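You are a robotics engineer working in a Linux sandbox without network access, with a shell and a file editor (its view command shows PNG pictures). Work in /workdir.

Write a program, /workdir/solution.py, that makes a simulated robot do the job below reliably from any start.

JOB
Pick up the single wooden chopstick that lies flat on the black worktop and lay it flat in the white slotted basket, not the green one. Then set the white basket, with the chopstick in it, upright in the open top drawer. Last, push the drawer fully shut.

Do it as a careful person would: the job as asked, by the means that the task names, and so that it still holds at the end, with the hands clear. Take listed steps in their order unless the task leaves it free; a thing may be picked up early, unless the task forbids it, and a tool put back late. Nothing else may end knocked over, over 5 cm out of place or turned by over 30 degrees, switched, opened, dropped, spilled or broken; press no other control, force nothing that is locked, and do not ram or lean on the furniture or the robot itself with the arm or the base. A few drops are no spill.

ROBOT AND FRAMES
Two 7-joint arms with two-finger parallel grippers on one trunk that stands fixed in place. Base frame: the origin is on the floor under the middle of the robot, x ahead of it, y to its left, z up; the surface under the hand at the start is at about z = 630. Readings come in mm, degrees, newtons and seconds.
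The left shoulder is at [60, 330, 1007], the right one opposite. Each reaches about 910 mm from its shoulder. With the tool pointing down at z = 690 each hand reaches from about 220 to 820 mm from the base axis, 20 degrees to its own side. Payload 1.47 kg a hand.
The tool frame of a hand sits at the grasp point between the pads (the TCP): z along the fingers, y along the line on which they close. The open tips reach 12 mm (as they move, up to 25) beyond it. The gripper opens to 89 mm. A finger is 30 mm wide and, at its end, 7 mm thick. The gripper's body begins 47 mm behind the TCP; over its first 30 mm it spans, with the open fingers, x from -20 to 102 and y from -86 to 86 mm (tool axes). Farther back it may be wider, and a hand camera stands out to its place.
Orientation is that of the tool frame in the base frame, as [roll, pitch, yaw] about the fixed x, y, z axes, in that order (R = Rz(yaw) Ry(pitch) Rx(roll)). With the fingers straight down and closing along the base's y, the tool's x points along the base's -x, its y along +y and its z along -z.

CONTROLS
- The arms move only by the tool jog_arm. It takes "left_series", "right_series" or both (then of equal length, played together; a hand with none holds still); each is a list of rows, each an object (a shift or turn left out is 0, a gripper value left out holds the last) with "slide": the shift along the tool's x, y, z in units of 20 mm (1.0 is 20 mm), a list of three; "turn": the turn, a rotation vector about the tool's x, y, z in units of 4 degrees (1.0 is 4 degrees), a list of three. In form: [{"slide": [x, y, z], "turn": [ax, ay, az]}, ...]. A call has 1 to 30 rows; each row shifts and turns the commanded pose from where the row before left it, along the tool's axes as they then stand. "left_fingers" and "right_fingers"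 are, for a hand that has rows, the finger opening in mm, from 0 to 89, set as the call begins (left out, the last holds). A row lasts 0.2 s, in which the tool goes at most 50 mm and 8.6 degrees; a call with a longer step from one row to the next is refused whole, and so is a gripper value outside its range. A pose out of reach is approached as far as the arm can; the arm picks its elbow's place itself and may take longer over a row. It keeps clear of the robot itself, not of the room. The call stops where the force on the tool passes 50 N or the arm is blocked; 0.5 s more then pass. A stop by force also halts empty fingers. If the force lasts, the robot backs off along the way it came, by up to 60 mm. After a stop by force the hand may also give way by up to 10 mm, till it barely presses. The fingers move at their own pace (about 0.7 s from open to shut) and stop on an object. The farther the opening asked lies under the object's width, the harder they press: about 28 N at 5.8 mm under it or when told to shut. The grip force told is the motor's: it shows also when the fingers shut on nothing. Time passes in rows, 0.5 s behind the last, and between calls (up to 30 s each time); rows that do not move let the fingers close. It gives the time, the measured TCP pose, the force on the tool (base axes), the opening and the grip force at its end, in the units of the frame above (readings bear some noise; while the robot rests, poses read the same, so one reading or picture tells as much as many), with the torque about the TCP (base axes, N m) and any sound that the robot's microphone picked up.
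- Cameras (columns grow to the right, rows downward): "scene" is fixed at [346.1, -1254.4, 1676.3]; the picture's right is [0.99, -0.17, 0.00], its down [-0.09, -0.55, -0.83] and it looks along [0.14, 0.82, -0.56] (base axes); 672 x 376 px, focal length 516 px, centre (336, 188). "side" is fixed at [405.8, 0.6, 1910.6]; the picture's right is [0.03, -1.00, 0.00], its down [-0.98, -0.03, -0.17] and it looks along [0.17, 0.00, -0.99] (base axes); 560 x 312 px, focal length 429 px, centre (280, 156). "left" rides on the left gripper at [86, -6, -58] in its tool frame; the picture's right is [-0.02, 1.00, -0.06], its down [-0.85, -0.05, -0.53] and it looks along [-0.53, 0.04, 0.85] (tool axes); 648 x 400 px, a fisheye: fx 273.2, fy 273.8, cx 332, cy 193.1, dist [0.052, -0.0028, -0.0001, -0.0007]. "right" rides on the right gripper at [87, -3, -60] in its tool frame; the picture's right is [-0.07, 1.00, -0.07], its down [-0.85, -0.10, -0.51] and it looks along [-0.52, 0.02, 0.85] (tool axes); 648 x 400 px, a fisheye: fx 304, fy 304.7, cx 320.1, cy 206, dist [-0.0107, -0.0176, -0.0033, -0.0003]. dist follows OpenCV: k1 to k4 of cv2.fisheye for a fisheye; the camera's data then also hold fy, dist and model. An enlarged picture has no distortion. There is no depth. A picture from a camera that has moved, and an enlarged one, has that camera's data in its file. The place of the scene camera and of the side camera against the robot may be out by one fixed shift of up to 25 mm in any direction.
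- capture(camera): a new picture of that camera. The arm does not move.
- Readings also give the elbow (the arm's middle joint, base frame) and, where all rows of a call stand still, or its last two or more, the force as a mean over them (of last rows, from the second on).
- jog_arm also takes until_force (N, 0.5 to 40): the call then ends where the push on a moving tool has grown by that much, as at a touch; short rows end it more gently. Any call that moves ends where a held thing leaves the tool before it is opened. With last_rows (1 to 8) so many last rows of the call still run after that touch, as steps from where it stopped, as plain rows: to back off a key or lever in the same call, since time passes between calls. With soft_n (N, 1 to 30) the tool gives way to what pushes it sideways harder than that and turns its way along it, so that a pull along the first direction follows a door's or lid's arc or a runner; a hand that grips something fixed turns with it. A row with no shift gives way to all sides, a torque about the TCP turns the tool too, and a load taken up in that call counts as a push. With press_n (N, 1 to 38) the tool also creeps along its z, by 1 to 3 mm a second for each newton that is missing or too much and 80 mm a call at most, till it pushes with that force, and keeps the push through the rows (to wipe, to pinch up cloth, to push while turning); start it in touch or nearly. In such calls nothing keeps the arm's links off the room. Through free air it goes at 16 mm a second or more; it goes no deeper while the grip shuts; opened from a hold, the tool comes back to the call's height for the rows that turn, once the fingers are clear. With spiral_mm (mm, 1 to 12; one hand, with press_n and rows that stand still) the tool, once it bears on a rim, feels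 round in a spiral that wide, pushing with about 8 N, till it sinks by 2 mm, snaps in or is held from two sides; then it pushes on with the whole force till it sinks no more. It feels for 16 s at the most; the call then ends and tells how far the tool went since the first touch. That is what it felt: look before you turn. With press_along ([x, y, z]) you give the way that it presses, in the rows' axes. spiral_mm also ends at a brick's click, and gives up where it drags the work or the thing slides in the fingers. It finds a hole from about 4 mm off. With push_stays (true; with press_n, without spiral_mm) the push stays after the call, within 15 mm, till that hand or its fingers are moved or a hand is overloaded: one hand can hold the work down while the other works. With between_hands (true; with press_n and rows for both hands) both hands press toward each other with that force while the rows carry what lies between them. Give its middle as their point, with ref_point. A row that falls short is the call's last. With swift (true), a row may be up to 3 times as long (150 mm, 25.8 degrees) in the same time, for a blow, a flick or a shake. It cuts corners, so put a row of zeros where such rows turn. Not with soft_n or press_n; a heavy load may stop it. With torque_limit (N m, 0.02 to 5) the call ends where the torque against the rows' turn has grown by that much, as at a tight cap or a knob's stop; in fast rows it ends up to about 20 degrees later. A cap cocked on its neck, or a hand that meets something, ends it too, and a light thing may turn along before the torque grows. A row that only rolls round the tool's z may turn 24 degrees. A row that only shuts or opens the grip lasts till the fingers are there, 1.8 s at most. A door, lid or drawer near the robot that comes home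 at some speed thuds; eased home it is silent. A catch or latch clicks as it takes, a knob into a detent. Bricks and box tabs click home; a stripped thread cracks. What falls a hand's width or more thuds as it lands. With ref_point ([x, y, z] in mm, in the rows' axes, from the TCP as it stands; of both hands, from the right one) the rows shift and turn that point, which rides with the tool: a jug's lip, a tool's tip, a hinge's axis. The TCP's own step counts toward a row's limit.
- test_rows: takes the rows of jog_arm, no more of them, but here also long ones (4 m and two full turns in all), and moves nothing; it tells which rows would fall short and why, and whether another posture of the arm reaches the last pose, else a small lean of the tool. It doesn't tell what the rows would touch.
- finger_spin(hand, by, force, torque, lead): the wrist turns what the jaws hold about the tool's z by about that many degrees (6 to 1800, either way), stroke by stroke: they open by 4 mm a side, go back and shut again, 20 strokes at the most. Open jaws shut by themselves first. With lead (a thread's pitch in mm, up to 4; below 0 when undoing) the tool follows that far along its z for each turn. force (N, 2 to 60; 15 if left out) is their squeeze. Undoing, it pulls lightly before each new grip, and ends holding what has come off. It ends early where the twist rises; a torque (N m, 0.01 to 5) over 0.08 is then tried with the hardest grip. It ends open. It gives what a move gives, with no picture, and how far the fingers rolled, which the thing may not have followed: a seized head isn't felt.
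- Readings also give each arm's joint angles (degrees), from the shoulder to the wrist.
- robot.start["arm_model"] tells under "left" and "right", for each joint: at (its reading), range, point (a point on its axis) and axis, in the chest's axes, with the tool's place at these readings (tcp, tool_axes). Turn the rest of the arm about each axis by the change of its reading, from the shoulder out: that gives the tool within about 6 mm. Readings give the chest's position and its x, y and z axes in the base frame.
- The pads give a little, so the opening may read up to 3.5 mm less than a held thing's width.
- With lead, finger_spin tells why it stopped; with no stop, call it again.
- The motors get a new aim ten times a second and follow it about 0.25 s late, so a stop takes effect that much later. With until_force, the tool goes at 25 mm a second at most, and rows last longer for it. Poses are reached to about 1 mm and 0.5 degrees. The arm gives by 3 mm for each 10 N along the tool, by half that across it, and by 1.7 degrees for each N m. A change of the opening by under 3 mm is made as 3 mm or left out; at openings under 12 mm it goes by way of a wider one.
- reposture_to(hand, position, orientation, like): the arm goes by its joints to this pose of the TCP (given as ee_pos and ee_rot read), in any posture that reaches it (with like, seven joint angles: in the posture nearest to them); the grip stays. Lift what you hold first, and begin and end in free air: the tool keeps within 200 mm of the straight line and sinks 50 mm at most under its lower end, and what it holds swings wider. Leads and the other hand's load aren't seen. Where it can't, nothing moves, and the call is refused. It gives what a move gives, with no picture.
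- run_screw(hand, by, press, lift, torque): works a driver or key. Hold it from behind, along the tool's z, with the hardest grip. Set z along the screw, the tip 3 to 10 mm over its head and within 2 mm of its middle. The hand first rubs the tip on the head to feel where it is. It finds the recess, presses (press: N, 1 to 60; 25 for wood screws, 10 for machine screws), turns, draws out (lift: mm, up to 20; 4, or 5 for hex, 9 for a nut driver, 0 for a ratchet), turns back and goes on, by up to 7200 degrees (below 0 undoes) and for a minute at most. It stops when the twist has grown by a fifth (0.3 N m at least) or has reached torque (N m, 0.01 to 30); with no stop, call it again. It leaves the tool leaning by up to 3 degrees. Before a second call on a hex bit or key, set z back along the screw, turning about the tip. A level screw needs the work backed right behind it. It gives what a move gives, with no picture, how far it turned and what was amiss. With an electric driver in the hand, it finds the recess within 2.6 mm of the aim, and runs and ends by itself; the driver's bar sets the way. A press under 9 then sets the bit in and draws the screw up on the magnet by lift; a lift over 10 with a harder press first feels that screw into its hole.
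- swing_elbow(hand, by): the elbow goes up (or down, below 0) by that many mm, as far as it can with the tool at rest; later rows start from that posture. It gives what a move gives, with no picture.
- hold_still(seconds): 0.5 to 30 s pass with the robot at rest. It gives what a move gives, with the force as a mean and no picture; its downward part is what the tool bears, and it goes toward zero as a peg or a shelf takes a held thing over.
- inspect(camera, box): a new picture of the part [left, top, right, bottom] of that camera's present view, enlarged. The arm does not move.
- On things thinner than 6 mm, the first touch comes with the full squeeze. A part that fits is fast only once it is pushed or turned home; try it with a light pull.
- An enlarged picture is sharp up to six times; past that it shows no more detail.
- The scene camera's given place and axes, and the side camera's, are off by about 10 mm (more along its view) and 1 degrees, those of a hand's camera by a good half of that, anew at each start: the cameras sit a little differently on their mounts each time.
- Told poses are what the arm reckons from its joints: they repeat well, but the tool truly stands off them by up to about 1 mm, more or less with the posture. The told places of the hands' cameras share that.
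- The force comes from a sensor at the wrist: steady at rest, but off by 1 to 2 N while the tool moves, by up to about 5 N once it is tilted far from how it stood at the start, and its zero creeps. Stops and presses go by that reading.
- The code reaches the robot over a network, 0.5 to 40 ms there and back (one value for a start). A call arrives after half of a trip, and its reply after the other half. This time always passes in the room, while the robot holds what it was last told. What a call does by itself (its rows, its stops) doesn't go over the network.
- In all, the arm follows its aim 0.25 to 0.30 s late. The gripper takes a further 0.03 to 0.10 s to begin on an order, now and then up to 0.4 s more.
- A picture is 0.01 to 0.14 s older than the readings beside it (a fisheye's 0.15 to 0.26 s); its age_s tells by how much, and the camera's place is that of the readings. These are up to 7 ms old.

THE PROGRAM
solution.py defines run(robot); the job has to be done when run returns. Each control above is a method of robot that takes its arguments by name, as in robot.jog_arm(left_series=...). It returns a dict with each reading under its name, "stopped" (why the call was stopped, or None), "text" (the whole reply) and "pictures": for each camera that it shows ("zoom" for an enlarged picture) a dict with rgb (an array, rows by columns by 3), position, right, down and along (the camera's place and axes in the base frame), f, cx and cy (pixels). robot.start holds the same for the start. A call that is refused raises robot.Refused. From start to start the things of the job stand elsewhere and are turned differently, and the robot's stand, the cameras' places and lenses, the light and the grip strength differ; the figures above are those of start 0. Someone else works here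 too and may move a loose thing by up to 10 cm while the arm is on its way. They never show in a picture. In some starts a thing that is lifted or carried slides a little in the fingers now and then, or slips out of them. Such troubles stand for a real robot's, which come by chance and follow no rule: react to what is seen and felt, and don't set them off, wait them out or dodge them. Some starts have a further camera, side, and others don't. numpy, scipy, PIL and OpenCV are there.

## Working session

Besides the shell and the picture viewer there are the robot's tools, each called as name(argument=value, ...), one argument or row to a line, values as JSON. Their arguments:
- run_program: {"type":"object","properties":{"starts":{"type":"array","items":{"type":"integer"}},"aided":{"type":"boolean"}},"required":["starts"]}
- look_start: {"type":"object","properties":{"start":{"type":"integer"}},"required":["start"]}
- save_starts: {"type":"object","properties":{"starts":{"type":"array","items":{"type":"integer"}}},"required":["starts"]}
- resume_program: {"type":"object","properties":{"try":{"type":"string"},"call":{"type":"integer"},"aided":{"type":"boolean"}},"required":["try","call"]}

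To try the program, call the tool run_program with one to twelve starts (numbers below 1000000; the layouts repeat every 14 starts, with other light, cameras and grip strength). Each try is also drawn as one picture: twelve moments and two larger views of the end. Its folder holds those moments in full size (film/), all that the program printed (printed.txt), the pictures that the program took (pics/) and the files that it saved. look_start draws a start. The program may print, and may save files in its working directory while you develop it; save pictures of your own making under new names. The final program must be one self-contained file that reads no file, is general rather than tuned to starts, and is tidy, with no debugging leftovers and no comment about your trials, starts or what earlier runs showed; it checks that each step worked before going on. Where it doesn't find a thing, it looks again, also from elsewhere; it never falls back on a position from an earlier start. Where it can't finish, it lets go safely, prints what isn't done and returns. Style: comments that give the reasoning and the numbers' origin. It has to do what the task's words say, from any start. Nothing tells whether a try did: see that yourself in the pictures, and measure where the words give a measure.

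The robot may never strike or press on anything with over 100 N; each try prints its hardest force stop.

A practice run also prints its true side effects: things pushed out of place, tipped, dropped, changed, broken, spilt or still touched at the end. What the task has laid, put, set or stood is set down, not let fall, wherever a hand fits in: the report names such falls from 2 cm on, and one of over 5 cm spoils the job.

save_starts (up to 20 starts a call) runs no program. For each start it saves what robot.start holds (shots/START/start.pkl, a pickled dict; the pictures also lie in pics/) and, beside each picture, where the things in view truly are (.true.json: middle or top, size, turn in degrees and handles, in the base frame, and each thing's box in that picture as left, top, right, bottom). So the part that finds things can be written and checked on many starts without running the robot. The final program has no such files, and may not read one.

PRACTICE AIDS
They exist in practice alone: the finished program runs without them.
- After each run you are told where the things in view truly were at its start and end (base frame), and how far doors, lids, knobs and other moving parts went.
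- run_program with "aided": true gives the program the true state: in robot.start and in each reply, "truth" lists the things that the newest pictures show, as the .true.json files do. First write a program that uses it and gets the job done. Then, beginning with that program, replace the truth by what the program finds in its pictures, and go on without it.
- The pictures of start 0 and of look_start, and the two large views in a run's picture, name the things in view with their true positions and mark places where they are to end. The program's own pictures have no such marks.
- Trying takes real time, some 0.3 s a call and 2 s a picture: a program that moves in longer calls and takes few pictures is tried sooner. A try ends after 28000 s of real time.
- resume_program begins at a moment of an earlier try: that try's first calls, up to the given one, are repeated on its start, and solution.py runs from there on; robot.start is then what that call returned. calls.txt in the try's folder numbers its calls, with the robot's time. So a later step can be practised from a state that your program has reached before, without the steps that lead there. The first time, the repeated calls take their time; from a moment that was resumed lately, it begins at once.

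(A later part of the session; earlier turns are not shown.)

```bash
cd /workdir && cat parts/40_arm.py parts/50_plan.py
```

```text
# ---------------------------------------------------------------------------- the arms

class Pose(namedtuple("Pose", "place heading roll pitch")):
    """A TCP pose.  heading points to the camera's side of the hand; with no roll and pitch the
    fingers point down.  A pitch below 0 swings them toward the heading, a roll over 0 to its left.
    """

    @property
    def axes(self):
        return turn(2, self.heading) @ turn(0, self.roll) @ turn(1, self.pitch) * [1, -1, -1]

    def to_base(self, points):
        return np.asarray(points, float) @ self.axes.T + self.place

    def from_base(self, points):
        return (points - self.place) @ self.axes

    def shifted(self, by):
        return self._replace(place=self.place + by)


def pose_from(place, axes):
    angles = Rotation.from_matrix(axes * [1, -1, -1]).as_euler("ZXY", degrees=True)
    return Pose(np.array(place), *angles)


def posed(point, target, heading, roll, pitch):
    """The pose with this turn that puts a point given in the tool frame on the target."""
    pose = Pose(np.zeros(3), heading, roll, pitch)
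    return pose.shifted(target - pose.to_base(point))


def tip_reach(opening):
    """How far the fingers end beyond the TCP; they swing on links."""
    return np.interp(opening, [25, 40, 60, WIDE_OPEN], [TIP, 24.2, 20.7, 12.0])


def tip_height(pose, opening):
    """The height of the fingers' lowest corner."""
    corners = lattice([-15, 15], [-opening / 2 - 7, opening / 2 + 7], [tip_reach(opening)])
    return pose.to_base(corners)[..., 2].min()


def resting(pose, opening, z):
    """The pose raised or lowered so that the fingers just touch the height z."""
    return pose.shifted((z - tip_height(pose, opening)) * UP)


def hand_spheres(opening):
    """The hand at openings up to 50 as spheres (x, y, z, radius), measured from pictures of it."""
    half = opening / 2
    blocks = (([-11, 0, 11], half + 3.5, [21], 4), ([-8, 8], half + 7, [8, -4, -16], 7),  # fingers
              ([-7, 7], half + 20, [-28], 8), ([-7, 7], 0.9 * half + 44, [-44], 8),      # knuckles
              ([-18, 0, 18], 40, [-60, -80, -100], 12), ([-18, 18], 15, [-60, -80], 12),  # body
              ([-21, 0, 21], 32, [-120, -140], 16), ([0], 0, [-130, -160, -190], 38),
              ([-45], 8, [-88, -102, -116], 11),                     # box opposite the camera
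              ([88], 6, [-70], 19), ([60], 0, [-98], 12))            # camera and its stalk
    return np.vstack([lattice(xs, sorted({y, -y}), zs, [r]).reshape(-1, 4) for xs, y, zs, r in blocks])


class Arm:
    """One arm: where it can go, how to get there, and its camera."""

    def __init__(self, robot, name):
        self.robot, self.name, self.reading = robot, name, robot.start
        self.side = 1 if name == "left" else -1
        self.shoulder = np.array(robot.start["chest position"]) + [60, 330 * self.side, 0]
        self.finger_pictures, self.camera_shift = [], np.zeros(3)
        self.calibrate(robot.start["pictures"][name])

    def read(self, key):
        return self.reading[f"{self.name}_{key}"]

    @property
    def pose(self):
        axes = Rotation.from_euler("xyz", self.read("ee_rot"), degrees=True).as_matrix()
        return pose_from(self.read("ee_pos"), axes)

    @property
    def holds(self):
        """The basket's wall reads 2.7 thick, the chopstick 5 to 8, and nothing reads 0."""
        return 1.2 < self.read("opening") < 11

    def flange(self, pose):
        return pose.to_base([0, 0, -WRIST_BEHIND])

    def stretch(self, pose):
        """From the shoulder to the wrist's middle, which the arm turns toward the shoulder."""
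        x, y, z = pose.from_base(self.shoulder)
        return np.hypot(np.hypot(x, y) - WRIST_ASIDE, z + WRIST_BEHIND)

    def twist(self, pose):
        """About the last joint's angle: 0 with the camera on the side away from the shoulder."""
        x, y, _ = pose.from_base(self.shoulder)
        return np.degrees(np.arctan2(-y, -x))

    def strain(self, pose):
        """A cost that grows toward the arm's limits, and is infinite beyond them."""
        stretch, twist = self.stretch(pose), abs(self.twist(pose))
        if not LEAST_STRETCH < stretch < MOST_STRETCH or twist > MOST_TWIST:
            return np.inf
        return max(stretch - MOST_STRETCH + 30, 0) / 15 + max(twist - 110, 0) / 30

    def in_reach(self, pose):
        """The pose, moved level as far as it takes to be in reach and 260 off the shoulder."""
        gap = (self.shoulder - self.flange(pose)) * [1, 1, 0]
        inward = unit(gap)
        pose = pose.shifted(inward * min(length(gap) - 260, 0))
        for _ in range(4):
            pose = pose.shifted(inward * max(self.stretch(pose) - MOST_STRETCH - 2, 0))
        return pose

    def unwound(self, start, goal):
        """The goal, its heading counted so that the last joint stays off its stops on the way."""
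        joint = self.side * self.read("joint angles")[6]
        twist = joint + wrap(self.twist(start) - joint)
        bearings = [heading_of(self.flange(pose) - self.shoulder) for pose in (start, goal)]
        rough = start.heading + self.twist(goal) - twist + wrap(bearings[1] - bearings[0])
        return goal._replace(heading=rough + wrap(goal.heading - rough))

    def jog(self, rows, opening=None, **options):
        if opening is not None:
            options[f"{self.name}_fingers"] = float(opening)
        try:
            self.reading = self.robot.jog_arm(**{f"{self.name}_series": rows}, **options)
        except self.robot.Refused as refusal:
            raise Failed(f"a move of the {self.name} arm was refused: {refusal}") from refusal
        return self.reading["stopped"]

    def follow(self, poses, opening=None, until_force=None):
        """Goes through the poses, a row each.  Tells whether it was stopped by the touch asked."""
        options = {"until_force": until_force} if until_force else {}
        for first in range(0, len(poses), 30):
            rows, before = [], self.pose
            for pose in poses[first:first + 30]:
                twist = Rotation.from_matrix(before.axes.T @ pose.axes).as_rotvec(degrees=True)
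                rows.append({"slide": (before.from_base(pose.place) / 20).tolist(),
                             "turn": (twist / 4).tolist()})
                before = pose
            stopped = self.jog(rows, opening, **options)
            if stopped and until_force and "as much as was asked" in stopped:
                return True
            if stopped:
                raise Failed(f"the {self.name} arm was stopped: {stopped}")
        return False

    def move(self, goal, opening=None, step=40.0, about=(0, 0, 0)):
        """An eased move through free air, by up to step mm and step / 5 degrees a row.

        The point about (tool frame) goes straight, but for bending round what is out of reach.
        """
        ends = (self.pose, self.unwound(self.pose, goal))
        line = np.linspace(*(np.r_[pose.to_base(about), pose[1:]] for pose in ends), 40)[1:]
        poses = [ends[0], *(self.in_reach(posed(about, w[:3], *w[3:])) for w in line)]
        way = np.array([np.r_[pose.place, pose[1:]] for pose in poses])
        steps = np.diff(way, axis=0)
        gone = np.r_[0, np.cumsum(np.maximum(length(steps[:, :3]), 5 * length(steps[:, 3:])))]
        rows = np.pi / 2 * gone[-1] / step    # easing makes the longest row pi / 2 of the mean
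        legs = int(rows / 28) + 1
        eased = (1 - np.cos(np.linspace(0, np.pi, int(rows / legs) + 3)[1:])) / 2
        for leg in range(legs):
            stops = np.array([np.interp((leg + eased) / legs * gone[-1], gone, w) for w in way.T]).T
            self.follow([Pose(w[:3], *w[3:]) for w in stops], opening)
        if length(self.pose.place - way[-1, :3]) > 15:
            raise Failed(f"the {self.name} arm did not get where it was sent")

    def feel(self, goal, force=3.0, step=4.0):
        """Goes straight toward the goal till the push grows by the force; tells if it did."""
        start = self.pose
        rows = int(length(goal.place - start.place) / step) + 1
        way = np.linspace(start.place, goal.place, rows + 1)[1:]
        return self.follow([goal._replace(place=place) for place in way], until_force=force)

    def set_fingers(self, opening):
        self.jog([{}] * 3, opening)

    def calibrate(self, picture):
        pose = self.pose
        self.finger_pictures.append((picture, pose.place, pose.axes, self.read("opening")))
        self.camera_shift = camera_shift(self.finger_pictures)

    def view_of(self, picture):
        """The view of a picture taken in the present pose, without what the fingers cover."""
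        pose, half = self.pose, self.read("opening") / 2
        view = View(picture, pose.axes @ self.camera_shift)
        tip = tip_reach(2 * half)
        for side in (1, -1):
            view.hide(pose.to_base([[x, side * (half + y), tip + z] for x in (-16, 16)
                                    for y, z in ((-1, 1), (9, 1), (-1, -45), (14, -45))]))
        return view

    def look(self, calibrate=False):
        # A picture is up to 0.26 s old and the arm trails by 0.3 s, so it is let settle first.
        self.jog([{}])
        picture = self.robot.capture(camera=self.name)["pictures"][self.name]
        if calibrate:
            self.calibrate(picture)
        return self.view_of(picture)

    def look_pose(self, target, distance, swing=0.0):
        """The camera aimed at the target, from as nearly straight above as the arm reaches."""
        heading = heading_of(target - self.shoulder) + swing
        for pitch in range(-30, -71, -5):    # the camera is tilted by 30 against the fingers
            pose = posed([87 - 0.5 * distance, 0, 0.866 * distance - 60], target, heading, 0, pitch)
            if self.stretch(pose) < MOST_STRETCH - 15:
                break
        return pose

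    def park_pose(self):
        """Beside its own shoulder, high and out of the other arm's way."""
        bearing = 70 * self.side
        return Pose(self.shoulder + 330 * along(bearing) + 120 * UP, bearing - 110 * self.side, 0, 0)


# ---------------------------------------------------------------------------- planning

def box_distance(points, low, high):
    """From points to a box with these corners; below 0 inside it."""
    outside = np.maximum(np.subtract(low, points), np.subtract(points, high))
    return length(np.maximum(outside, 0)) + np.minimum(outside.max(-1), 0)


def basket_clearance(pose, spheres, basket):
    """The hand's least distance from the basket's walls, taken 8 thick for the tabs on them."""
    points = basket.from_base(pose.to_base(spheres[:, :3]))
    rise = np.clip(points[:, 2] / RIM[3], 0, 1)[:, None]
    long, wide, radius, _ = (FOOT + rise * np.subtract(RIM, FOOT)).T
    core = np.stack([long / 2 - radius, wide / 2 - radius], 1)
    aside = box_distance(points[:, :2], -core, core) - radius
    return (np.hypot(np.maximum(abs(aside - 2) - 4, 0), np.maximum(points[:, 2] - RIM[3] - 1, 0))
            - spheres[:, 3]).min()


def tightness(clearance, least, ample):
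    """A cost that grows as a clearance shrinks from ample, and is infinite under the least."""
    return np.inf if clearance < least else 4 * max(ample - clearance, 0) / (ample - least)


Choice = namedtuple("Choice", "cost pose details", defaults=(None, None))
NO_CHOICE = Choice(np.inf)


def cheapest(choices):
    return min([NO_CHOICE, *choices], key=lambda choice: choice.cost)


# How the chopstick is held: the hand's pitch, +1 if the tip points to the camera's side and -1 if
# the sleeve does, and how far from its middle toward that side the fingers hold it.
StickGrip = namedtuple("StickGrip", "pitch way offset")


def pinch_point(pitch):
    """Where the held chopstick's axis is in the tool frame: a pitched hand grips by a corner."""
    return np.array([max(pitch / 2, -8), 0, TIP - 3])


def stick_middle(grip):
    """Where the held chopstick's middle is in the tool frame."""
    return pinch_point(grip.pitch) - grip.offset * turn(1, grip.pitch)[:, 0]


def landmark_in_sight(grip):
    """Whether the camera sees an end of the bare wood of the held chopstick, with room to slip."""
    lean = np.radians(-grip.pitch)
    camera = np.array([87, 82]) - [pinch_point(grip.pitch)[0], 0]    # ahead of and over the pinch
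    ahead, over = camera @ [[np.cos(lean), np.sin(lean)], [-np.sin(lean), np.cos(lean)]]
    farthest = ahead + over * np.tan(lean + np.radians(4))    # its picture ends 4 degrees on
    return any(32 < grip.way * mark - grip.offset < farthest - 10
               for mark in (SLEEVE_END, STICK_LENGTH / 2))


def plan_stick_pick(arm, grip, stick, level, basket):
    """The best pose to take the chopstick in; details is the opening to come down with.

    For more reach the hand may roll a little, the less the nearer the thin tip, or else stand
    askew, as shutting turns the chopstick.  With more, or both at once, a finger rides over it.
    """
    heading = stick.heading + 90 - 90 * grip.way
    target = stick.place + grip.offset * along(heading)
    most_roll = 9 - grip.way * grip.offset / 40
    most_skew = min(-grip.pitch / 2, 15) if grip.pitch else 36
    parts, choices = np.array([0.5, -0.5, 1, -1]), []
    for roll, skew in ((0, 0), *product(most_roll * parts, [0]), *product([0], most_skew * parts)):
        opening = 22 + 0.65 * abs(skew)    # a finger is 30 wide
        pose = posed(pinch_point(grip.pitch), target, heading + skew, roll, grip.pitch)
        pose = resting(pose, opening, level)
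        cost = arm.strain(pose) + 2 * (roll / most_roll) ** 2 + 2 * (skew / most_skew) ** 2
        if cost < cheapest(choices).cost:
            cost += tightness(basket_clearance(pose, hand_spheres(opening), basket), 2, 10)
            choices.append(Choice(cost, pose, opening))
    return cheapest(choices)


LAY_OPENING = 16.0


def plan_stick_lay(arm, grip, basket):
    """The best pose that lays the held chopstick along the basket's floor."""
    choices = []
    for flip, roll, aside in product((0, 180), (0, 8, -8, 15, -15), (0, 10, -10)):
        heading = basket.heading + flip
        target = basket.to_base([0, aside, BASKET_FLOOR]) + grip.offset * along(heading)
        pose = posed(pinch_point(grip.pitch), target + STICK_RADIUS * UP, heading, roll, grip.pitch)
        pose = resting(pose, 2 * STICK_RADIUS, target[2])
        cost = arm.strain(pose) + abs(roll) / 8 + abs(aside) / 20
        if cost < cheapest(choices).cost:
            cost += tightness(basket_clearance(pose, hand_spheres(LAY_OPENING), basket), 2, 10)
            choices.append(Choice(cost, pose))
    return cheapest(choices)


def plan_stick(arm, stick, level, basket, extra_cost, with_lay=True):
    """The best grip (in details) that serves both to pick the chopstick up and to lay it in."""
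    best = NO_CHOICE
    for grip in map(StickGrip._make, product((0, -10, -20, -28, -35), (1, -1), range(-80, 61, 20))):
        cost = -grip.pitch / 15 + abs(grip.offset) / 50 + extra_cost(grip)
        if cost < best.cost and landmark_in_sight(grip):
            cost += plan_stick_lay(arm, grip, basket).cost if with_lay else 0
            if cost < best.cost:
                pick = plan_stick_pick(arm, grip, stick, level, basket)
                best = cheapest([best, Choice(cost + pick.cost, pick.pose, grip)])
    return best


NUDGE, NUDGE_OPENING = 42.0, 30.0


def plan_nudge(arm, stick, level, basket, extra_cost):
    """The best pose behind a chopstick that no pinch reaches, to tip it nearer from; details is
    how far from its middle.  The fingers lean out for reach; past 45 they would ride over it."""
    outward = heading_of(stick.place - arm.shoulder)
    heading = outward + wrap(stick.heading + 90 - outward, 180)
    choices = []
    for offset, pitch in product(range(-90, 91, 30), (-25, -35, -45)):
        behind = stick.place + offset * along(stick.heading) + 17 * along(heading)
        pose = resting(posed([-15, 0, TIP], behind, heading, 0, pitch), NUDGE_OPENING, level)
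        clearance = min(basket_clearance(pose.shifted(-pull * along(heading)),
                                         hand_spheres(NUDGE_OPENING), basket) for pull in (0, NUDGE))
        cost = arm.strain(pose) - pitch / 15 + length(behind - arm.shoulder) / 20 - abs(offset) / 60
        cost += tightness(clearance, 2, 10) + 2 * extra_cost(behind, heading, offset)
        choices.append(Choice(cost, pose, offset))
    return cheapest(choices)


# How the basket is held: the bearing of the pinched wall from its middle (0 and 180 are the
# ends), +1 or -1 for the way along that wall that the camera is on, how far that way from the
# wall's middle the fingers hold it, and the hand's pitch.
BasketGrip = namedtuple("BasketGrip", "wall way offset pitch")
WALL_LEAN = 8.3
WALL_OPENING = 22.0
CARRY_HEIGHT = 30.0        # clears the worktop and the drawer's front, and is no height to fall


def wall_pose(grip, basket):
    """The pose that pinches the wall's top 30 mm, the pads leaning as the wall does."""
    half = (RIM[1] if grip.wall % 180 else RIM[0]) / 2
    z = RIM[3] - 29 + 15 * np.sin(np.radians(-grip.pitch))    # no corner reaches the chopstick
    outward = half - 1 - (RIM[3] - z) * np.tan(np.radians(WALL_LEAN))
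    tips = basket.to_base(turn(2, grip.wall) @ [outward, grip.way * grip.offset, z])
    return posed([0, 0, TIP], tips, basket.heading + grip.wall + 90 * grip.way,
                 WALL_LEAN * grip.way, grip.pitch)


def basket_grips():
    """Grips with their own costs; the fingers keep to the straight wall, between its tabs."""
    for grip in map(BasketGrip._make, product((90, 270, 0, 180), (1, -1), (0, 20, -20, 38, -38),
                                              (0, -10, 10, -20, -30))):
        lean, long_wall = np.radians(-grip.pitch), grip.wall % 180 > 0
        at_rim = abs(grip.offset - 22 * np.tan(lean)) + 15 / np.cos(lean)
        if at_rim < (56 if long_wall else 29):
            yield grip, abs(grip.pitch) / 15 + abs(grip.offset) / 40 + 2.5 * (not long_wall)


class Hold(namedtuple("Hold", "pose basket")):
    """A pose of the hand, and where the basket that it holds is then."""

    def pose_for(self, goal):
        spin = goal.axes @ self.basket.axes.T
        return pose_from(goal.place + spin @ (self.pose.place - self.basket.place),
                         spin @ self.pose.axes)

    def basket_at(self, pose):
        axes = pose.axes @ self.pose.axes.T @ self.basket.axes
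        return Basket(*pose.to_base(self.pose.from_base(self.basket.place)),
                      *Rotation.from_matrix(axes).as_euler("ZXY", degrees=True), self.basket.growth)


def plan_drawer_place(arm, hold, kitchen):
    """The best pose to set the basket on the drawer's floor from straight above, its length across
    the drawer; details is the basket there."""
    front = PANEL_IN - kitchen.opening
    obstacles = [([EDGE_U - 3, -2000, -999], [999, 2000, 0]),    # the worktop and all under it
                 ([front - 17, -PANEL_HALF, -999], [front, PANEL_HALF, PANEL_TOP]),
                 ([front, SIDE_IN, -999], [999, SIDE_OUT, SIDE_TOP]),
                 ([front, -SIDE_OUT, -999], [999, -SIDE_IN, SIDE_TOP])]
    spots = lattice(np.arange(front + 85, EDGE_U - 60, 5), np.arange(-80, 81, 20), [FLOOR_Z])
    spots = spots.reshape(-1, 3)
    choices = []
    for flip in (90, -90):
        there = Basket(*kitchen.to_base([0, 0, 0]), kitchen.heading + flip)
        hand = hold.pose_for(there)
        spheres = hand_spheres(WALL_OPENING)
        points = np.vstack([hand.to_base(spheres[:, :3]), hand.to_base(spheres[:, :3] - [0, 0, 35]),
                            there.to_base(RIM_POINTS[::3])])
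        radii = np.r_[spheres[:, 3], spheres[:, 3], np.full(len(RIM_POINTS[::3]), 6)]    # 6: tabs
        points = kitchen.from_base(points) + spots[:, None]
        clearances = np.min([box_distance(points, *box) - radii for box in obstacles], (0, 2))
        for spot, clearance in zip(spots, clearances):
            cost = tightness(clearance, 7, 30) + abs(spot[1]) / 150
            if cost < cheapest(choices).cost:
                goal = Basket(*kitchen.to_base(spot), there.heading)
                end = hold.pose_for(goal)
                cost += max(arm.strain(end), arm.strain(end.shifted((CARRY_HEIGHT - FLOOR_Z) * UP)))
                choices.append(Choice(cost + abs(arm.twist(end) - arm.twist(hold.pose)) / 120, end, goal))
    return cheapest(choices)


def plan_worktop_place(arm, hold, spot):
    """The better of the two poses that set the basket on the spot; details is the basket there."""
    choices = []
    for flip in (0, 180):
        goal = spot._replace(heading=spot.heading + flip)
        end = hold.pose_for(goal)
        cost = arm.strain(end) + abs(arm.twist(end) - arm.twist(hold.pose)) / 120
        choices.append(Choice(cost, end, goal))
    return cheapest(choices)


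def plan_basket(arm, basket, plan_place, extra_cost):
    """The best grip (in details) for which plan_place(arm, hold) has a place as well."""
    picks = []
    for grip, cost in basket_grips():
        pose = wall_pose(grip, basket)
        picks.append(Choice(cost + arm.strain(pose) + extra_cost(grip), pose, grip))
    best = NO_CHOICE
    for pick in sorted(picks, key=lambda choice: choice.cost):
        if pick.cost < best.cost:
            cost = pick.cost + plan_place(arm, Hold(pick.pose, basket)).cost
            best = cheapest([best, pick._replace(cost=cost)])
    return best


PUSH_Z = -85.0             # between the top of the drawer's front and its handle
PUSH_POINT = (15, 0, TIP - 1)    # the edge of the fingertips that leads


def push_pose(kitchen, v, skew, opening):
    """Shut fingertips on the drawer's front when it is so far open.

    Near the robot there is room only for a steep hand; at the end it must lie nearly level to
    pass under the worktop's overhang.
    """
    pitch = np.interp(opening, [70, 270], [-70, -20])
    return posed(PUSH_POINT, kitchen.to_base([PANEL_OUT - opening, v, PUSH_Z]),
                 kitchen.heading + skew, 0, pitch)


def plan_push(arm, kitchen):
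    """The line to push along, as near the handle as the arm allows; details are v and the skew."""
    other_shoulder = arm.shoulder - [0, 660 * arm.side, 0]
    choices = []
    for v, skew in product(range(-240, 241, 40), (0, 15, -15, 30, -30)):
        poses = [push_pose(kitchen, v, skew, o) for o in np.linspace(kitchen.opening + 35, -5, 8)]
        room = min(length(arm.flange(pose) - other_shoulder) for pose in poses)
        cost = max(map(arm.strain, poses)) + tightness(room, 220, 330) + abs(v) / 100 + abs(skew) / 15
        choices.append(Choice(cost, poses[0], (v, skew)))
    return cheapest(choices)
```

```bash
cd /workdir && cat parts/60_job.py | head -330
```

```text
# ---------------------------------------------------------------------------- the job

HOVER = 70.0               # fingertips so high over the worktop clear the baskets' rims by 20
HEIGHT_DOUBT = 25.0        # the pictures may tell the worktop's height 15 wrong
ATTEMPTS = 10


def has_moved(before, after):
    """Whether two sightings or poses differ by more than the cameras' errors explain."""
    period = 180 if isinstance(after, Basket) else 360
    return (length((after.place - before.place)[:2]) > 12
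            or abs(wrap(after.heading - before.heading, period)) > 6)


def held_offset(view, pose, grip):
    """How far from its middle the chopstick is held, by an end of its bare wood; None if unseen."""
    s, offsets = np.arange(-130, 131), grip.offset + np.arange(-45, 46)
    way, beside = turn(2, pose.heading).T[:2]
    pinch = pose.to_base(pinch_point(grip.pitch))
    on_stick = grip.way * (s + offsets[:, None])
    bare = (on_stick > SLEEVE_END) & (on_stick <= STICK_LENGTH / 2)
    best = (0.0, None)
    for aside in (0, -2, 2):
        wood = stick_evidence(view, pinch + aside * beside, way, s[-1])[0] * (s > 18)
        match = np.where(bare, wood, -wood).sum(1)
        fitting = offsets[match > match.max() - 1]
        if np.ptp(fitting) < 5 and match.max() > max(best[0], 0.7 * abs(wood).sum()):
            best = (match.max(), fitting.mean())
    return best[1]


class Job:
    def __init__(self, robot):
        self.robot = robot
        self.arms = [Arm(robot, "left"), Arm(robot, "right")]
        self.arm = self.arms[0]    # one arm works, the other is parked
        self.kitchen = self.basket = self.stick = None
        self.overviews = []        # the views of the last survey
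        self.failures = []         # grips that did not work; the next plan prefers others
        self.drawer_place = None   # where the basket is bound for, once it has left for the drawer
        self.steps_done = 0

    def go_on(self):
        """Does what is left of the job; after a mishap it begins by looking at how things are."""
        if self.kitchen is None:
            self.get_bearings()
        if self.steps_done < 2 and not self.basket_is_stowed():
            self.steps_done = 0
            self.survey()
            if not (lies_flat(self.stick, self.basket) and self.stick_is_in()):
                self.stick_into_basket()
            self.steps_done = 1
            self.basket_into_drawer()
        self.steps_done = 2
        self.shut_drawer()
        self.steps_done = 3

    # ---- moving

    def lift(self, height, step=12.0):
        if height > 0:
            self.arm.move(self.arm.pose.shifted(height * UP), step=step)

    def rise(self):
        """Up and clear of everything, so that a straight move from here is safe."""
        lack = self.kitchen.z + 130 - tip_height(self.arm.pose, self.arm.read("opening"))
        if lack > 5:
            self.lift(lack, 20)

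    def touch_down(self, pose, force=3.0, doubt=10.0):
        """Lowers the hand to the pose till it touches; returns how far over the pose that was.

        Within doubt of it the hand goes at 5 mm/s, so that its lag of 0.3 s adds little force.
        """
        arm = self.arm
        for height, step in ((doubt + 15, 5), (doubt, 5), (-doubt, 1)):
            goal = arm.in_reach(pose.shifted(height * UP))
            if goal.place[2] < arm.pose.place[2] and arm.feel(goal, force, step):
                break
        return arm.pose.place[2] - pose.place[2]

    def reluctance(self, grip):
        return 1.5 * self.failures.count(grip)

    def best_arm(self, plan):
        """Puts the arm with the better plan(arm) to work; changing arms counts as a cost of 6."""
        choice = plan(self.arm)
        other = self.arms[self.arm is self.arms[0]]
        if choice.cost > 6 and plan(other).cost < choice.cost - 6:
            self.rise()
            self.arm.move(self.arm.park_pose())
            self.arm = other
            return plan(other)
        return choice

    # ---- looking

    def look_at(self, target, distance, swing=0.0):
        """A picture from above with the empty hand; the first ones refine the camera's place."""
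        arm = self.arm
        self.rise()
        pose = arm.look_pose(target, distance, swing)
        pose = resting(pose, WIDE_OPEN, max(tip_height(pose, WIDE_OPEN), self.kitchen.z + HOVER))
        arm.move(pose, WIDE_OPEN)
        return arm.look(calibrate=len(arm.finger_pictures) < 3)

    def first_views(self):
        pictures = self.robot.start["pictures"]
        for arm in self.arms[::-1]:
            if arm.reading is self.robot.start:
                yield arm.view_of(pictures[arm.name])
        for arm in self.arms[::-1]:
            arm.move(arm.park_pose())
        for arm, bearing in product(self.arms[::-1], (0, 35, -35)):
            target = arm.shoulder * [1, 1, 0] + 420 * along(bearing) + USUAL_WORKTOP_Z * UP
            arm.move(arm.look_pose(target, 420))
            view = arm.look(calibrate=True)
            arm.move(arm.park_pose())
            yield view

    def get_bearings(self):
        kitchen = next(filter(None, map(find_kitchen, self.first_views())), None)
        if kitchen is None:
            raise Hopeless("the open drawer was not found")
        self.arms[1].move(self.arms[1].park_pose())
        self.kitchen = kitchen

    def measure_drawer(self):
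        """The kitchen from over the drawer, at the height that the fingers have felt."""
        kitchen = self.kitchen
        for swing, v in ((0, 60), (30, 0), (-30, 120)):
            view = self.look_at(kitchen.to_base([-kitchen.opening / 2, v, PANEL_TOP]), 370, swing)
            found = find_kitchen(view)
            if found and length(np.subtract(found[:3], kitchen[:3])) < 80:
                self.kitchen = Kitchen(*fit_edges(view, kitchen_edges, found._replace(z=kitchen.z),
                                                  [10, 10, 0, 1, 10], (7, 5, 3, 2, 2)))
                return
        raise Failed("the drawer was not seen well from above")

    def on_worktop(self, stick):
        return EDGE_U + 15 < self.kitchen.from_base(stick.place)[0] < 600

    def survey(self):
        """Finds the two things along the worktop, from one place after another till it has them."""
        basket, stick, self.overviews = None, None, []
        for v, swing in ((480, 0), (720, 0), (230, 0), (400, 35), (600, -35), (0, 0), (950, 0)):
            target = self.kitchen.to_base([150, v, 0])
            self.best_arm(lambda arm: Choice(length(target - arm.shoulder) / 20))
            view = self.look_at(target, 400, swing)
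            self.overviews.append(view)
            basket = basket or find_white_basket(view, target, 480)
            if stick is None:
                stick = find_stick(view, target, 480, self.on_worktop, STICK_GLIMPSED)
                if stick and stick.quality < STICK_FOUND:
                    target = np.r_[stick.place[:2], self.kitchen.z]
                    view = self.look_at(target, 300)
                    stick = find_stick(view, target, 300, self.on_worktop, STICK_FOUND)
            if basket and stick is None:
                stick = stick_in(view, basket)
            if basket and stick:
                self.stick = stick
                if self.basket is None or has_moved(self.basket, basket):
                    self.basket = basket    # else an earlier look, from closer by, knows better
                return
        raise Hopeless(f"the {'chopstick' if basket else 'white basket'} was not found")

    def is_bare(self, points):
        """Whether the survey showed nothing but the black worktop at these points of it."""
        worktop = self.kitchen.to_base(lattice(range(50, 150, 10), range(0, 900, 10), [0])[:, :, 0])
        for view in self.overviews:
            light = view.at(view.log, points)[view.sees(points)]
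            dark = view.at(view.log, worktop)[view.sees(worktop)]
            # Other things are at least twice as bright; a few such points may be a glint.
            if len(dark) and (light > np.median(dark) + np.log(2)).sum() > 5:
                return False
        return True

    def see_basket(self, view):
        """Finds the basket anew in a close view: where it was, or up to 10 cm off."""
        seed = Basket(*self.basket[:2], self.kitchen.z, self.basket.heading)
        basket = fit_basket(view, seed)
        least = BASKET_FOUND if has_moved(seed, basket) else BASKET_EXPECTED
        if basket_quality(view, basket) < least:
            basket = find_white_basket(view, seed.place, 300)
        if basket:
            heading = seed.heading + wrap(basket.heading - seed.heading, 180)
            self.basket = basket._replace(z=seed.z, heading=heading)
        return basket is not None

    def stick_is_in(self):
        """Checks from above that the chopstick lies flat in the basket."""
        for swing in (0, 40):
            view = self.look_at(self.basket.place, 270, swing)
            stick = self.see_basket(view) and stick_in(view, self.basket)
            if stick:
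                self.stick = stick
                return lies_flat(stick, self.basket)
        return False

    def basket_is_stowed(self):
        """Checks from above that the basket stands in the drawer, with the chopstick in it."""
        if self.drawer_place is None:
            return False
        place, basket = self.drawer_place, None
        for aside, swing in ((0, 0), (50, 30), (-50, -30)):
            view = self.look_at(place.to_base([0, aside, 0]), 400, swing)
            fits = [fit_basket(view, place)]
            if basket_quality(view, fits[0]) < BASKET_EXPECTED:
                fits = find_baskets(view, place.place, 340)
            for basket in fits:
                if stick_in(view, basket):
                    return True
        if basket:
            raise Hopeless("the basket stands in the drawer, but the chopstick is not seen in it")
        self.drawer_place = None
        return False

    # ---- the chopstick

    def stick_level(self):
        return self.kitchen.z + BASKET_FLOOR * is_over(self.stick, self.basket)

    def crowding(self, place, heading, aside):
        """A cost for fingers that come down beside a place where another thing stands."""
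        patch = lattice(range(-28, 29, 4), aside, [0]).reshape(-1, 3) @ turn(2, heading).T
        return 0 if self.is_bare(patch + [*place[:2], self.kitchen.z]) else 3

    def plan_stick(self, arm, basket=None, with_lay=True):
        def extra_cost(grip):
            pinch = stick.place + grip.way * grip.offset * along(stick.heading)
            return (self.crowding(pinch, stick.heading, np.r_[-28:-11:4, 12:29:4])
                    + self.reluctance(grip))

        stick = self.stick
        return plan_stick(arm, stick, self.stick_level(), basket or self.basket, extra_cost, with_lay)

    def plan_nudge(self, arm, basket=None):
        def extra_cost(behind, heading, offset):
            return self.crowding(behind, heading - 90, range(-4, 25, 4)) + self.reluctance(offset)

        return plan_nudge(arm, self.stick, self.stick_level(), basket or self.basket, extra_cost)

    def stick_into_basket(self):
        grip, pick = self.straddle_stick(self.bring_into_reach())
        try:
            self.pinch_stick(pick)
            self.lift(HOVER)
            # Held level, it is seen within 2 of the plan.  A hold that lets it droop will not
            # last, but when other grips have failed as well, it is the best there is.
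            offset = held_offset(self.arm.look(), self.arm.pose, grip)
            if (offset is None or abs(offset - grip.offset) > 4) and len(self.failures) < 3:
                raise Failed("the chopstick hung askew in the fingers")
            self.lay_stick(grip)
        except Failed:
            self.failures.append(grip)
            self.put_stick_back(pick.pose)
            raise
        if not self.stick_is_in():
            raise Failed("the chopstick does not lie flat in the basket")

    def bring_into_reach(self):
        """A plan for the chopstick; till there is one, it is nudged or the basket is shifted."""
        for _ in range(6):
            plan = self.best_arm(self.plan_stick)
            if plan.pose:
                return plan
            if any(self.plan_stick(arm, with_lay=False).pose for arm in self.arms):
                self.shift_basket(self.plan_stick)
            elif any(self.plan_nudge(arm).pose for arm in self.arms):
                self.nudge_stick()
            else:
                self.shift_basket(self.plan_nudge)
            self.survey()
        raise Hopeless("no grip reaches both the chopstick and the basket")

    def nudge_stick(self):
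        """Turns an end of the chopstick toward the arm with the fingertips."""
        _, pose, offset = self.best_arm(self.plan_nudge)
        arm = self.arm
        arm.move(pose.shifted(HOVER * UP), NUDGE_OPENING)
        if abs(self.touch_down(pose, doubt=HEIGHT_DOUBT)) > HEIGHT_DOUBT - 10:
            self.failures.append(offset)
            raise Failed("the fingers did not come down on the worktop behind the chopstick")
        arm.feel(arm.pose.shifted(-NUDGE * along(pose.heading)), force=10.0, step=1.5)
        arm.move(arm.pose.shifted(10 * (UP + along(pose.heading))), step=8)

    def hover_over_stick(self, plan):
        """Looks again from just above, and follows the chopstick if it has been moved."""
        for _ in range(5):
            self.arm.move(plan.pose.shifted(HOVER * UP), WIDE_OPEN)
            before, view = self.stick, self.arm.look()
            stick = find_stick(view, np.r_[before.place[:2], self.stick_level()], 240,
                               self.on_worktop, STICK_GLIMPSED)
            if stick is None:
                raise Failed("the chopstick was no longer there")
            self.stick = stick if is_over(stick, self.basket) else sharpened(view, stick)
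            pick = plan_stick_pick(self.arm, plan.details, self.stick, self.stick_level(), self.basket)
            if pick.pose and not has_moved(before, stick) and not has_moved(plan.pose, pick.pose):
                return plan.details, pick
            plan = self.bring_into_reach()
        raise Failed("the chopstick did not stay in its place")

    def straddle_stick(self, plan):
        """Sets the open fingers on the worktop on both sides of the chopstick.

        The touch tells the worktop's height better than the pictures.  A wrong height shifts all
        that is seen aslant, so then the hand goes up and looks again.
        """
        for doubt in (HEIGHT_DOUBT, 10, 10):
            grip, pick = self.hover_over_stick(plan)
            self.arm.move(pick.pose.shifted((HOVER - 10) * UP), pick.details, step=20)
            early = self.touch_down(pick.pose, doubt=doubt)
            if abs(early) > doubt - 1:
                break
            self.kitchen = self.kitchen._replace(z=self.kitchen.z + early)
            self.basket = self.basket._replace(z=self.kitchen.z)
            if abs(early) < 4:
                return grip, pick
            self.lift(HOVER)
            plan = Choice(0, pick.pose.shifted(early * UP), grip)
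        self.failures.append(grip)
        raise Failed("the fingers did not come down on the worktop beside the chopstick")

    def pinch_stick(self, pick):
        """Shuts the fingers while they bear on the worktop, so that they cannot ride over it."""
        arm, opening = self.arm, pick.details
        if opening > 25 or abs(pick.pose.roll) > 1:
            # Shutting changes the tips' height here, so they feel for the worktop once more.
            level = tip_height(arm.pose, opening)
            self.lift(level + 1 - tip_height(arm.pose, 16))
```

```bash
cd /workdir && cat parts/60_job.py | tail -n +331; cat inj.py; cat devwrap.py; cat build.sh
```

```text
            arm.set_fingers(16)
            self.touch_down(resting(arm.pose, 16, level))
        arm.follow([arm.pose.shifted(-1.2 * UP)])    # the arm gives by this much under 3 N
        arm.set_fingers(0)
        if not arm.holds:
            raise Failed("the fingers shut on nothing")

    def see_held_stick(self, grip):
        """A view past the held chopstick, and the grip as it is now; it may have slid."""
        view, pose = self.arm.look(), self.arm.pose
        if not self.arm.holds:
            raise Failed("the chopstick slipped out of the fingers")
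        offset = held_offset(view, pose, grip)
        if offset is not None:
            grip = grip._replace(offset=offset)
        ticks = np.linspace(-0.5, 0.5, 8) * STICK_LENGTH - grip.offset
        for piece in zip(ticks, ticks[1:]):    # in pieces, as the fisheye bends it
            corners = lattice(piece, [-6, 6], [0]).reshape(-1, 3) @ turn(2, pose.heading).T
            view.hide(pose.to_base(pinch_point(grip.pitch)) + corners)
        return view, grip

    def lay_stick(self, grip):
        """Carries the held chopstick over the basket, looks, and lays it on the basket's floor."""
        arm = self.arm
        for _ in range(6):
            lay = plan_stick_lay(arm, grip, self.basket).pose
            if lay is None:
                raise Failed("the basket was moved out of the planned reach")
            arm.move(lay.shifted(HOVER * UP), step=25, about=stick_middle(grip))
            view, grip = self.see_held_stick(grip)
            if not self.see_basket(view):
                self.lift(120)
                if not self.see_basket(self.see_held_stick(grip)[0]):
                    raise Failed("the basket was no longer there")
            aim = plan_stick_lay(arm, grip, self.basket).pose
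            if aim is None or has_moved(lay, aim):
                continue
            arm.move(aim.shifted(HOVER * UP), step=12)
            early = self.touch_down(aim, force=5.0)
            before, grip = grip, self.see_held_stick(grip)[1]
            # The floor is 3.5 over the worktop, and 7 longer than the chopstick at each end.
            if -3 < early < 7 and abs(grip.offset - before.offset) < 7:
                self.lift(1.5 + abs(aim.roll) / 10)    # room for the lower finger to open
                arm.set_fingers(LAY_OPENING)
                self.lift(HOVER)
                return
            self.lift(HOVER - early)
        raise Failed("the chopstick did not go down onto the basket's floor")

    def put_stick_back(self, pose):
        """Lays the chopstick, if the hand still has it, where it was taken from."""
        arm = self.arm
        if arm.holds:
            self.lift(pose.place[2] + HOVER - arm.pose.place[2])
            arm.move(pose.shifted(HOVER * UP), step=25)
            self.touch_down(pose)
            self.lift(1.5)
        arm.set_fingers(LAY_OPENING)

    # ---- the basket

    def basket_into_drawer(self):
        def plan_place(arm, hold):
            return plan_drawer_place(arm, hold, self.kitchen)

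        self.measure_drawer()
        self.move_basket(plan_place)
        if not self.basket_is_stowed():
            raise Failed("the basket was not seen in the drawer")

    def is_free(self, spot):
        """Whether the worktop is bare all over the spot, but for the basket itself."""
        points = spot.to_base(lattice(range(-150, 151, 10), range(-65, 66, 10), [0]).reshape(-1, 3))
        others = (abs(self.basket.from_base(points)[:, :2]) > np.array(RIM[:2]) / 2 + 35).any(1)
        return not others.any() or self.is_bare(points[others])

    def shift_basket(self, next_plan):
        """Sets the empty basket on the nearest free spot for which next_plan(arm, spot) works."""
        def plan_place(arm, hold):
            return plan_worktop_place(arm, hold, spot)

        stick_points, half = np.linspace(*stick_ends(self.stick), 13), np.array(RIM[:2]) / 2
        spots = [Basket(*self.kitchen.to_base([u, v, 0]), self.kitchen.heading + heading)
                 for u, heading in ((90, 90), (170, 0)) for v in range(100, 901, 30)]
        for spot in sorted(spots, key=lambda spot: length(spot.place - self.basket.place)):
            apart = box_distance(spot.from_base(stick_points)[:, :2], -half, half).min()
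            if (apart > 45 and self.is_free(spot)
                    and any(next_plan(arm, spot).pose for arm in self.arms)
                    and any(plan_basket(arm, self.basket, plan_place, self.reluctance).pose
                            for arm in self.arms)):
                self.move_basket(plan_place)
                return
        raise Hopeless("the chopstick is out of reach, wherever the basket is set")

    def hover_over_basket(self, plan_place):
        """Looks again from just above the wall, and follows the basket if it has been moved."""
        for _ in range(4):
            before = self.basket
            pick = self.best_arm(lambda arm: plan_basket(arm, before, plan_place, self.reluctance))
            if pick.pose is None:
                raise Failed("the basket is out of reach")
            self.arm.move(pick.pose.shifted(HOVER * UP), WIDE_OPEN)
            if not self.see_basket(self.arm.look()):
                self.failures.append(pick.details)
                raise Failed("the basket was no longer there")
            if not has_moved(before, self.basket):
                return pick.details, wall_pose(pick.details, self.basket)
        raise Failed("the basket did not stay in its place")

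    def move_basket(self, plan_place):
        """Pinches a wall of the basket and sets it down where plan_place has room for it."""
        grip, pick = self.hover_over_basket(plan_place)
        arm = self.arm
        try:
            arm.move(pick.shifted(45 * UP), WALL_OPENING, step=12)
            if arm.feel(pick):
                raise Failed("the fingers came down on the basket")
            arm.set_fingers(0)
            if not arm.holds:
                raise Failed("the fingers missed the basket's wall")
            self.carry_basket(plan_place)
        except Failed:
            self.failures.append(grip)
            self.put_basket_back(pick)
            raise

    def see_held_basket(self, hold):
        """The hold as it is now: the basket may have slid or tilted in the fingers."""
        view, pose = self.arm.look(), self.arm.pose
        if not self.arm.holds:
            raise Failed("the basket slipped out of the fingers")

        def slid(values):
            """A pinched wall can only shift and turn in the plane of the pads."""
            x, z, angle, y = values
            return hold.basket_at(pose_from(pose.to_base([x, y, z]), pose.axes @ turn(1, angle)))

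        fits = [slid(fit_edges(view, lambda values, camera: basket_edges(slid(values), camera),
                               seed, [8, 8, 6, 1], (24, 16, 10, 7, 5, 3, 3)))
                for seed in product((0, -10, 10), (0, 10), (0, -8, 8), [0])]
        basket = max(fits, key=lambda fit: basket_quality(view, fit))
        return Hold(pose, basket) if basket_quality(view, basket) > BASKET_EXPECTED else hold

    def carry_basket(self, plan_place):
        """Lifts the pinched basket, takes it to its place, keeping it level, and sets it down."""
        arm, kitchen = self.arm, self.kitchen
        hold = Hold(arm.pose, self.basket)
        self.lift(CARRY_HEIGHT, 8)
        hold = self.see_held_basket(hold)
        goal = plan_place(arm, hold).details
        if goal is None:
            raise Failed("the basket slid too far in the fingers")
        if goal.z < kitchen.z + PANEL_TOP:
            self.drawer_place = goal
        # It is drawn to the worktop's front before it turns: the other things stand behind it.
        u, v, _ = kitchen.from_base(self.basket.place)
        drawn = Basket(*kitchen.to_base([min(u, 120), v, CARRY_HEIGHT]), self.basket.heading)
        for stop in (drawn, goal._replace(z=drawn.z)):
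            arm.move(hold.pose_for(stop), step=20, about=hold.pose.from_base(hold.basket.place))
        for z in (drawn.z, goal.z + CARRY_HEIGHT):
            if z < drawn.z - 5 and arm.feel(hold.pose_for(goal._replace(z=z)), step=5):
                raise Failed("the basket met something on its way down")
            hold = self.see_held_basket(hold)
            arm.move(hold.pose_for(goal._replace(z=z)), step=8)
        # 6 N are enough to level a basket that has tilted in the fingers since.
        if not -14 < self.touch_down(hold.pose_for(goal), force=6.0, doubt=15.0) < 15:
            raise Failed("the basket did not come down on its place")
        self.release_basket()

    def release_basket(self):
        """Opens, and draws the fingers out along the leaning wall."""
        arm = self.arm
        arm.set_fingers(WALL_OPENING - 4)
        arm.move(arm.pose._replace(place=arm.pose.to_base([0, 0, -35])), step=8)

    def put_basket_back(self, pose):
        """Sets the basket, if the hand still has it, where it was taken from."""
        arm = self.arm
        if arm.holds:
            self.lift(pose.place[2] + CARRY_HEIGHT - arm.pose.place[2])
            arm.move(pose.shifted(CARRY_HEIGHT * UP), step=20)
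            self.touch_down(pose, force=6.0)
            self.release_basket()

    # ---- the drawer

    def shut_drawer(self):
        """Pushes on the drawer's front with the shut fingers till it stands at its shut place."""
        plan = self.best_arm(lambda arm: plan_push(arm, self.kitchen))
        if plan.pose is None:
            raise Hopeless("the drawer's front is out of reach")
        arm, kitchen = self.arm, self.kitchen

        def at(opening):
            return push_pose(kitchen, *plan.details, opening)

        self.rise()
        arm.move(plan.pose.shifted((HOVER - PUSH_Z) * UP), 0)
        if arm.feel(plan.pose, force=5.0, step=5):
            raise Failed("the hand met something in front of the drawer")
        # A drawer takes up to 35 N.  It is eased home, and pressed harder only if it is not yet.
        stuck = arm.follow([at(o) for o in np.arange(kitchen.opening + 30, 15, -5)], until_force=40)
        for force in (12, 25, 40):
            touched = stuck or arm.feel(at(-25), force, step=1)
            gap = PANEL_OUT - kitchen.from_base(arm.pose.to_base(PUSH_POINT))[0]
            if gap < 4:
                break
        arm.follow([at(opening) for opening in np.arange(gap + 6, gap + 70, 6)])
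        if gap > 8 or not touched:
            raise Failed(f"the drawer stopped {gap:.0f} mm from shut")
        self.rise()


STEPS = ("the chopstick does not lie in the white basket", "the basket is not in the drawer",
         "the drawer is not shut")


def run(robot):
    job = Job(robot)
    for _ in range(ATTEMPTS):
        try:
            job.go_on()
            print("Done: the chopstick is in the white basket, and that is in the shut drawer.")
            return
        except Failed as trouble:
            print(f"Trouble: {trouble}.")
            if isinstance(trouble, Hopeless):
                break
    # The steps have already set down what they held; the hand only has to come clear.
    with suppress(Failed):
        if job.kitchen:
            job.rise()
    print(f"Not done: {'; '.join(STEPS[job.steps_done:])}.")

# ======== DEV ONLY: fault injection
_follow=Arm.follow; _F={'stick':NSTICK,'basket':NBASKET}
def _fo(s,poses,opening=None,until_force=None):
    if 'rng' not in _F: _F['rng']=np.random.default_rng(int(sum(s.robot.start['pictures']['left']['rgb'][100].ravel().astype(int))))
    o=s.read('opening'); kind='stick' if 4.5<o<9 else 'basket' if 1.2<o<4.5 else None
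    if kind and _F[kind]>0 and length((poses[-1].place-s.pose.place)[:2])>100:
        _F[kind]-=1; n=int(len(poses)*_F['rng'].uniform(*FRAC))+1
        _follow(s,poses[:n]); s.set_fingers(14); s.set_fingers(0); _log('INJECT',kind,n,len(poses))
        raise Failed('injected drop of the '+kind)
    return _follow(s,poses,opening,until_force)
Arm.follow=_fo

# ======== DEV ONLY
import pickle as _pk, time as _tm, functools as _ft
np.set_printoptions(precision=1,suppress=True,linewidth=220)
_LOG=open('log.txt','w'); _PICS=[]; _T={}
def _fmt(x):
    if isinstance(x,(float,np.floating)): return '%.2f'%x if abs(x)<3 else '%.1f'%x
    if isinstance(x,np.ndarray): return str(x) if x.size<10 else 'arr'
    if isinstance(x,(tuple,list)): return type(x).__name__.replace('tuple','').replace('list','')+'('+','.join(map(_fmt,x))+')'
    if isinstance(x,View): return 'view'
    if callable(x) or isinstance(x,(Arm,Job)): return '.'
    return str(x)
def _log(*a): print(*map(_fmt,a),file=_LOG,flush=True)
class _Robot:
    def __init__(s,r): s._r=r; s.start=r.start; s.Refused=r.Refused; s.n=0; s.last=r.start
    def __getattr__(s,name):
        def call(**k):
            r=getattr(s._r,name)(**k); s.n+=1
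            if name=='jog_arm':
                s.last=r; h='left' if 'left_series' in k else 'right'
                ex={a:v for a,v in r.items() if not any(a.startswith(p) for p in('left_','right_','chest','pictures','text','truth','time')) and v is not None and 'allow a turn' not in a and not a.startswith('stopped in')}
                if 'stopped' in ex: ex['stopped']=ex['stopped'][11:75]
                if len(k[h+'_series'])>1 or ex: _log('   #%d'%s.n,'t',r['time'],h[0],len(k[h+'_series']),{a:v for a,v in k.items() if 'series' not in a} or '',np.array(r[h+'_ee_pos']),'F',np.array(r[h+'_force']),'o',r[h+'_opening'],'q',np.array(r[h+'_joint angles']).round().astype(int),ex or '')
            elif r.get('pictures'):
                _PICS.append(dict(n=s.n,pic=list(r['pictures'].values())[0],cam=k['camera'],r={a:v for a,v in s.last.items() if a!='pictures'},truth=r.get('truth'),cal={a.name:a.camera_shift for a in _T['job'].arms},kitchen=tuple(_T['job'].kitchen or ())))
                tr={t['name']+(str(i) if t.get('tilt',0)>25 and t['name']=='chopstick' else ''):t for i,t in enumerate(r.get('truth') or [])}
                _log('   #%d'%s.n,'PIC',len(_PICS)-1,*[(n,np.array(tr[n].get('top',tr[n].get('centre'))),tr[n].get('yaw'),tr[n].get('foot_top_z','')) for n in('chopstick','white basket') if n in tr],'tilt',[t.get('tilt') for t in r.get('truth') or [] if t['name']=='slotted basket'])
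            return r
        return call
def _trace(f,name,extra=None):
    @_ft.wraps(f)
    def g(*a,**k):
        try: r=f(*a,**k)
        except Failed as e: _log(name,'FAILED',e); raise
        _log(name,'->','' if isinstance(r,Hold) else r,*(extra(a,r) if extra and (r is not None or name[:4]!='find') else ()))
        return r
    return g
for _n in('find_kitchen','find_stick','held_offset','camera_shift'): globals()[_n]=_trace(globals()[_n],_n)
find_white_basket=_trace(find_white_basket,'find_white_basket',lambda a,r:('q',basket_quality(a[0],r)))
for _n in 'measure_drawer best_arm touch_down hover_over_stick hover_over_basket pinch_stick stick_is_in basket_is_stowed shut_drawer shift_basket nudge_stick see_held_basket see_basket go_on'.split():
    _x={'measure_drawer':lambda a,r:(a[0].kitchen,),'pinch_stick':lambda a,r:(a[0].kitchen.z,a[0].arm.read('opening')),'see_basket':lambda a,r:(a[0].basket,'q',basket_quality(a[1],a[0].basket)),
        'see_held_basket':lambda a,r:('exp',a[1].basket_at(a[0].arm.pose),'got',r.basket_at(a[0].arm.pose),'q',basket_quality(_T['view'],r.basket_at(a[0].arm.pose)))}.get(_n)
    setattr(Job,_n,_trace(getattr(Job,_n),_n,_x))
_look=Arm.look
def _l(s,*a,**k): _T['view']=_look(s,*a,**k); return _T['view']
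Arm.look=_l
_init=Job.__init__
def _i(s,r): _T['job']=s; _init(s,r)
Job.__init__=_i
_run=run
def run(robot):
    try: _run(_Robot(robot))
    finally: _pk.dump(_PICS,open('pics.pkl','wb'))
cd /workdir; cat parts/*.py > lib.py; cp lib.py solution.py; [ "$1" = final ] || cat devwrap.py >> solution.py; python -m pyflakes lib.py 2>/dev/null; python -c "import lib"
```

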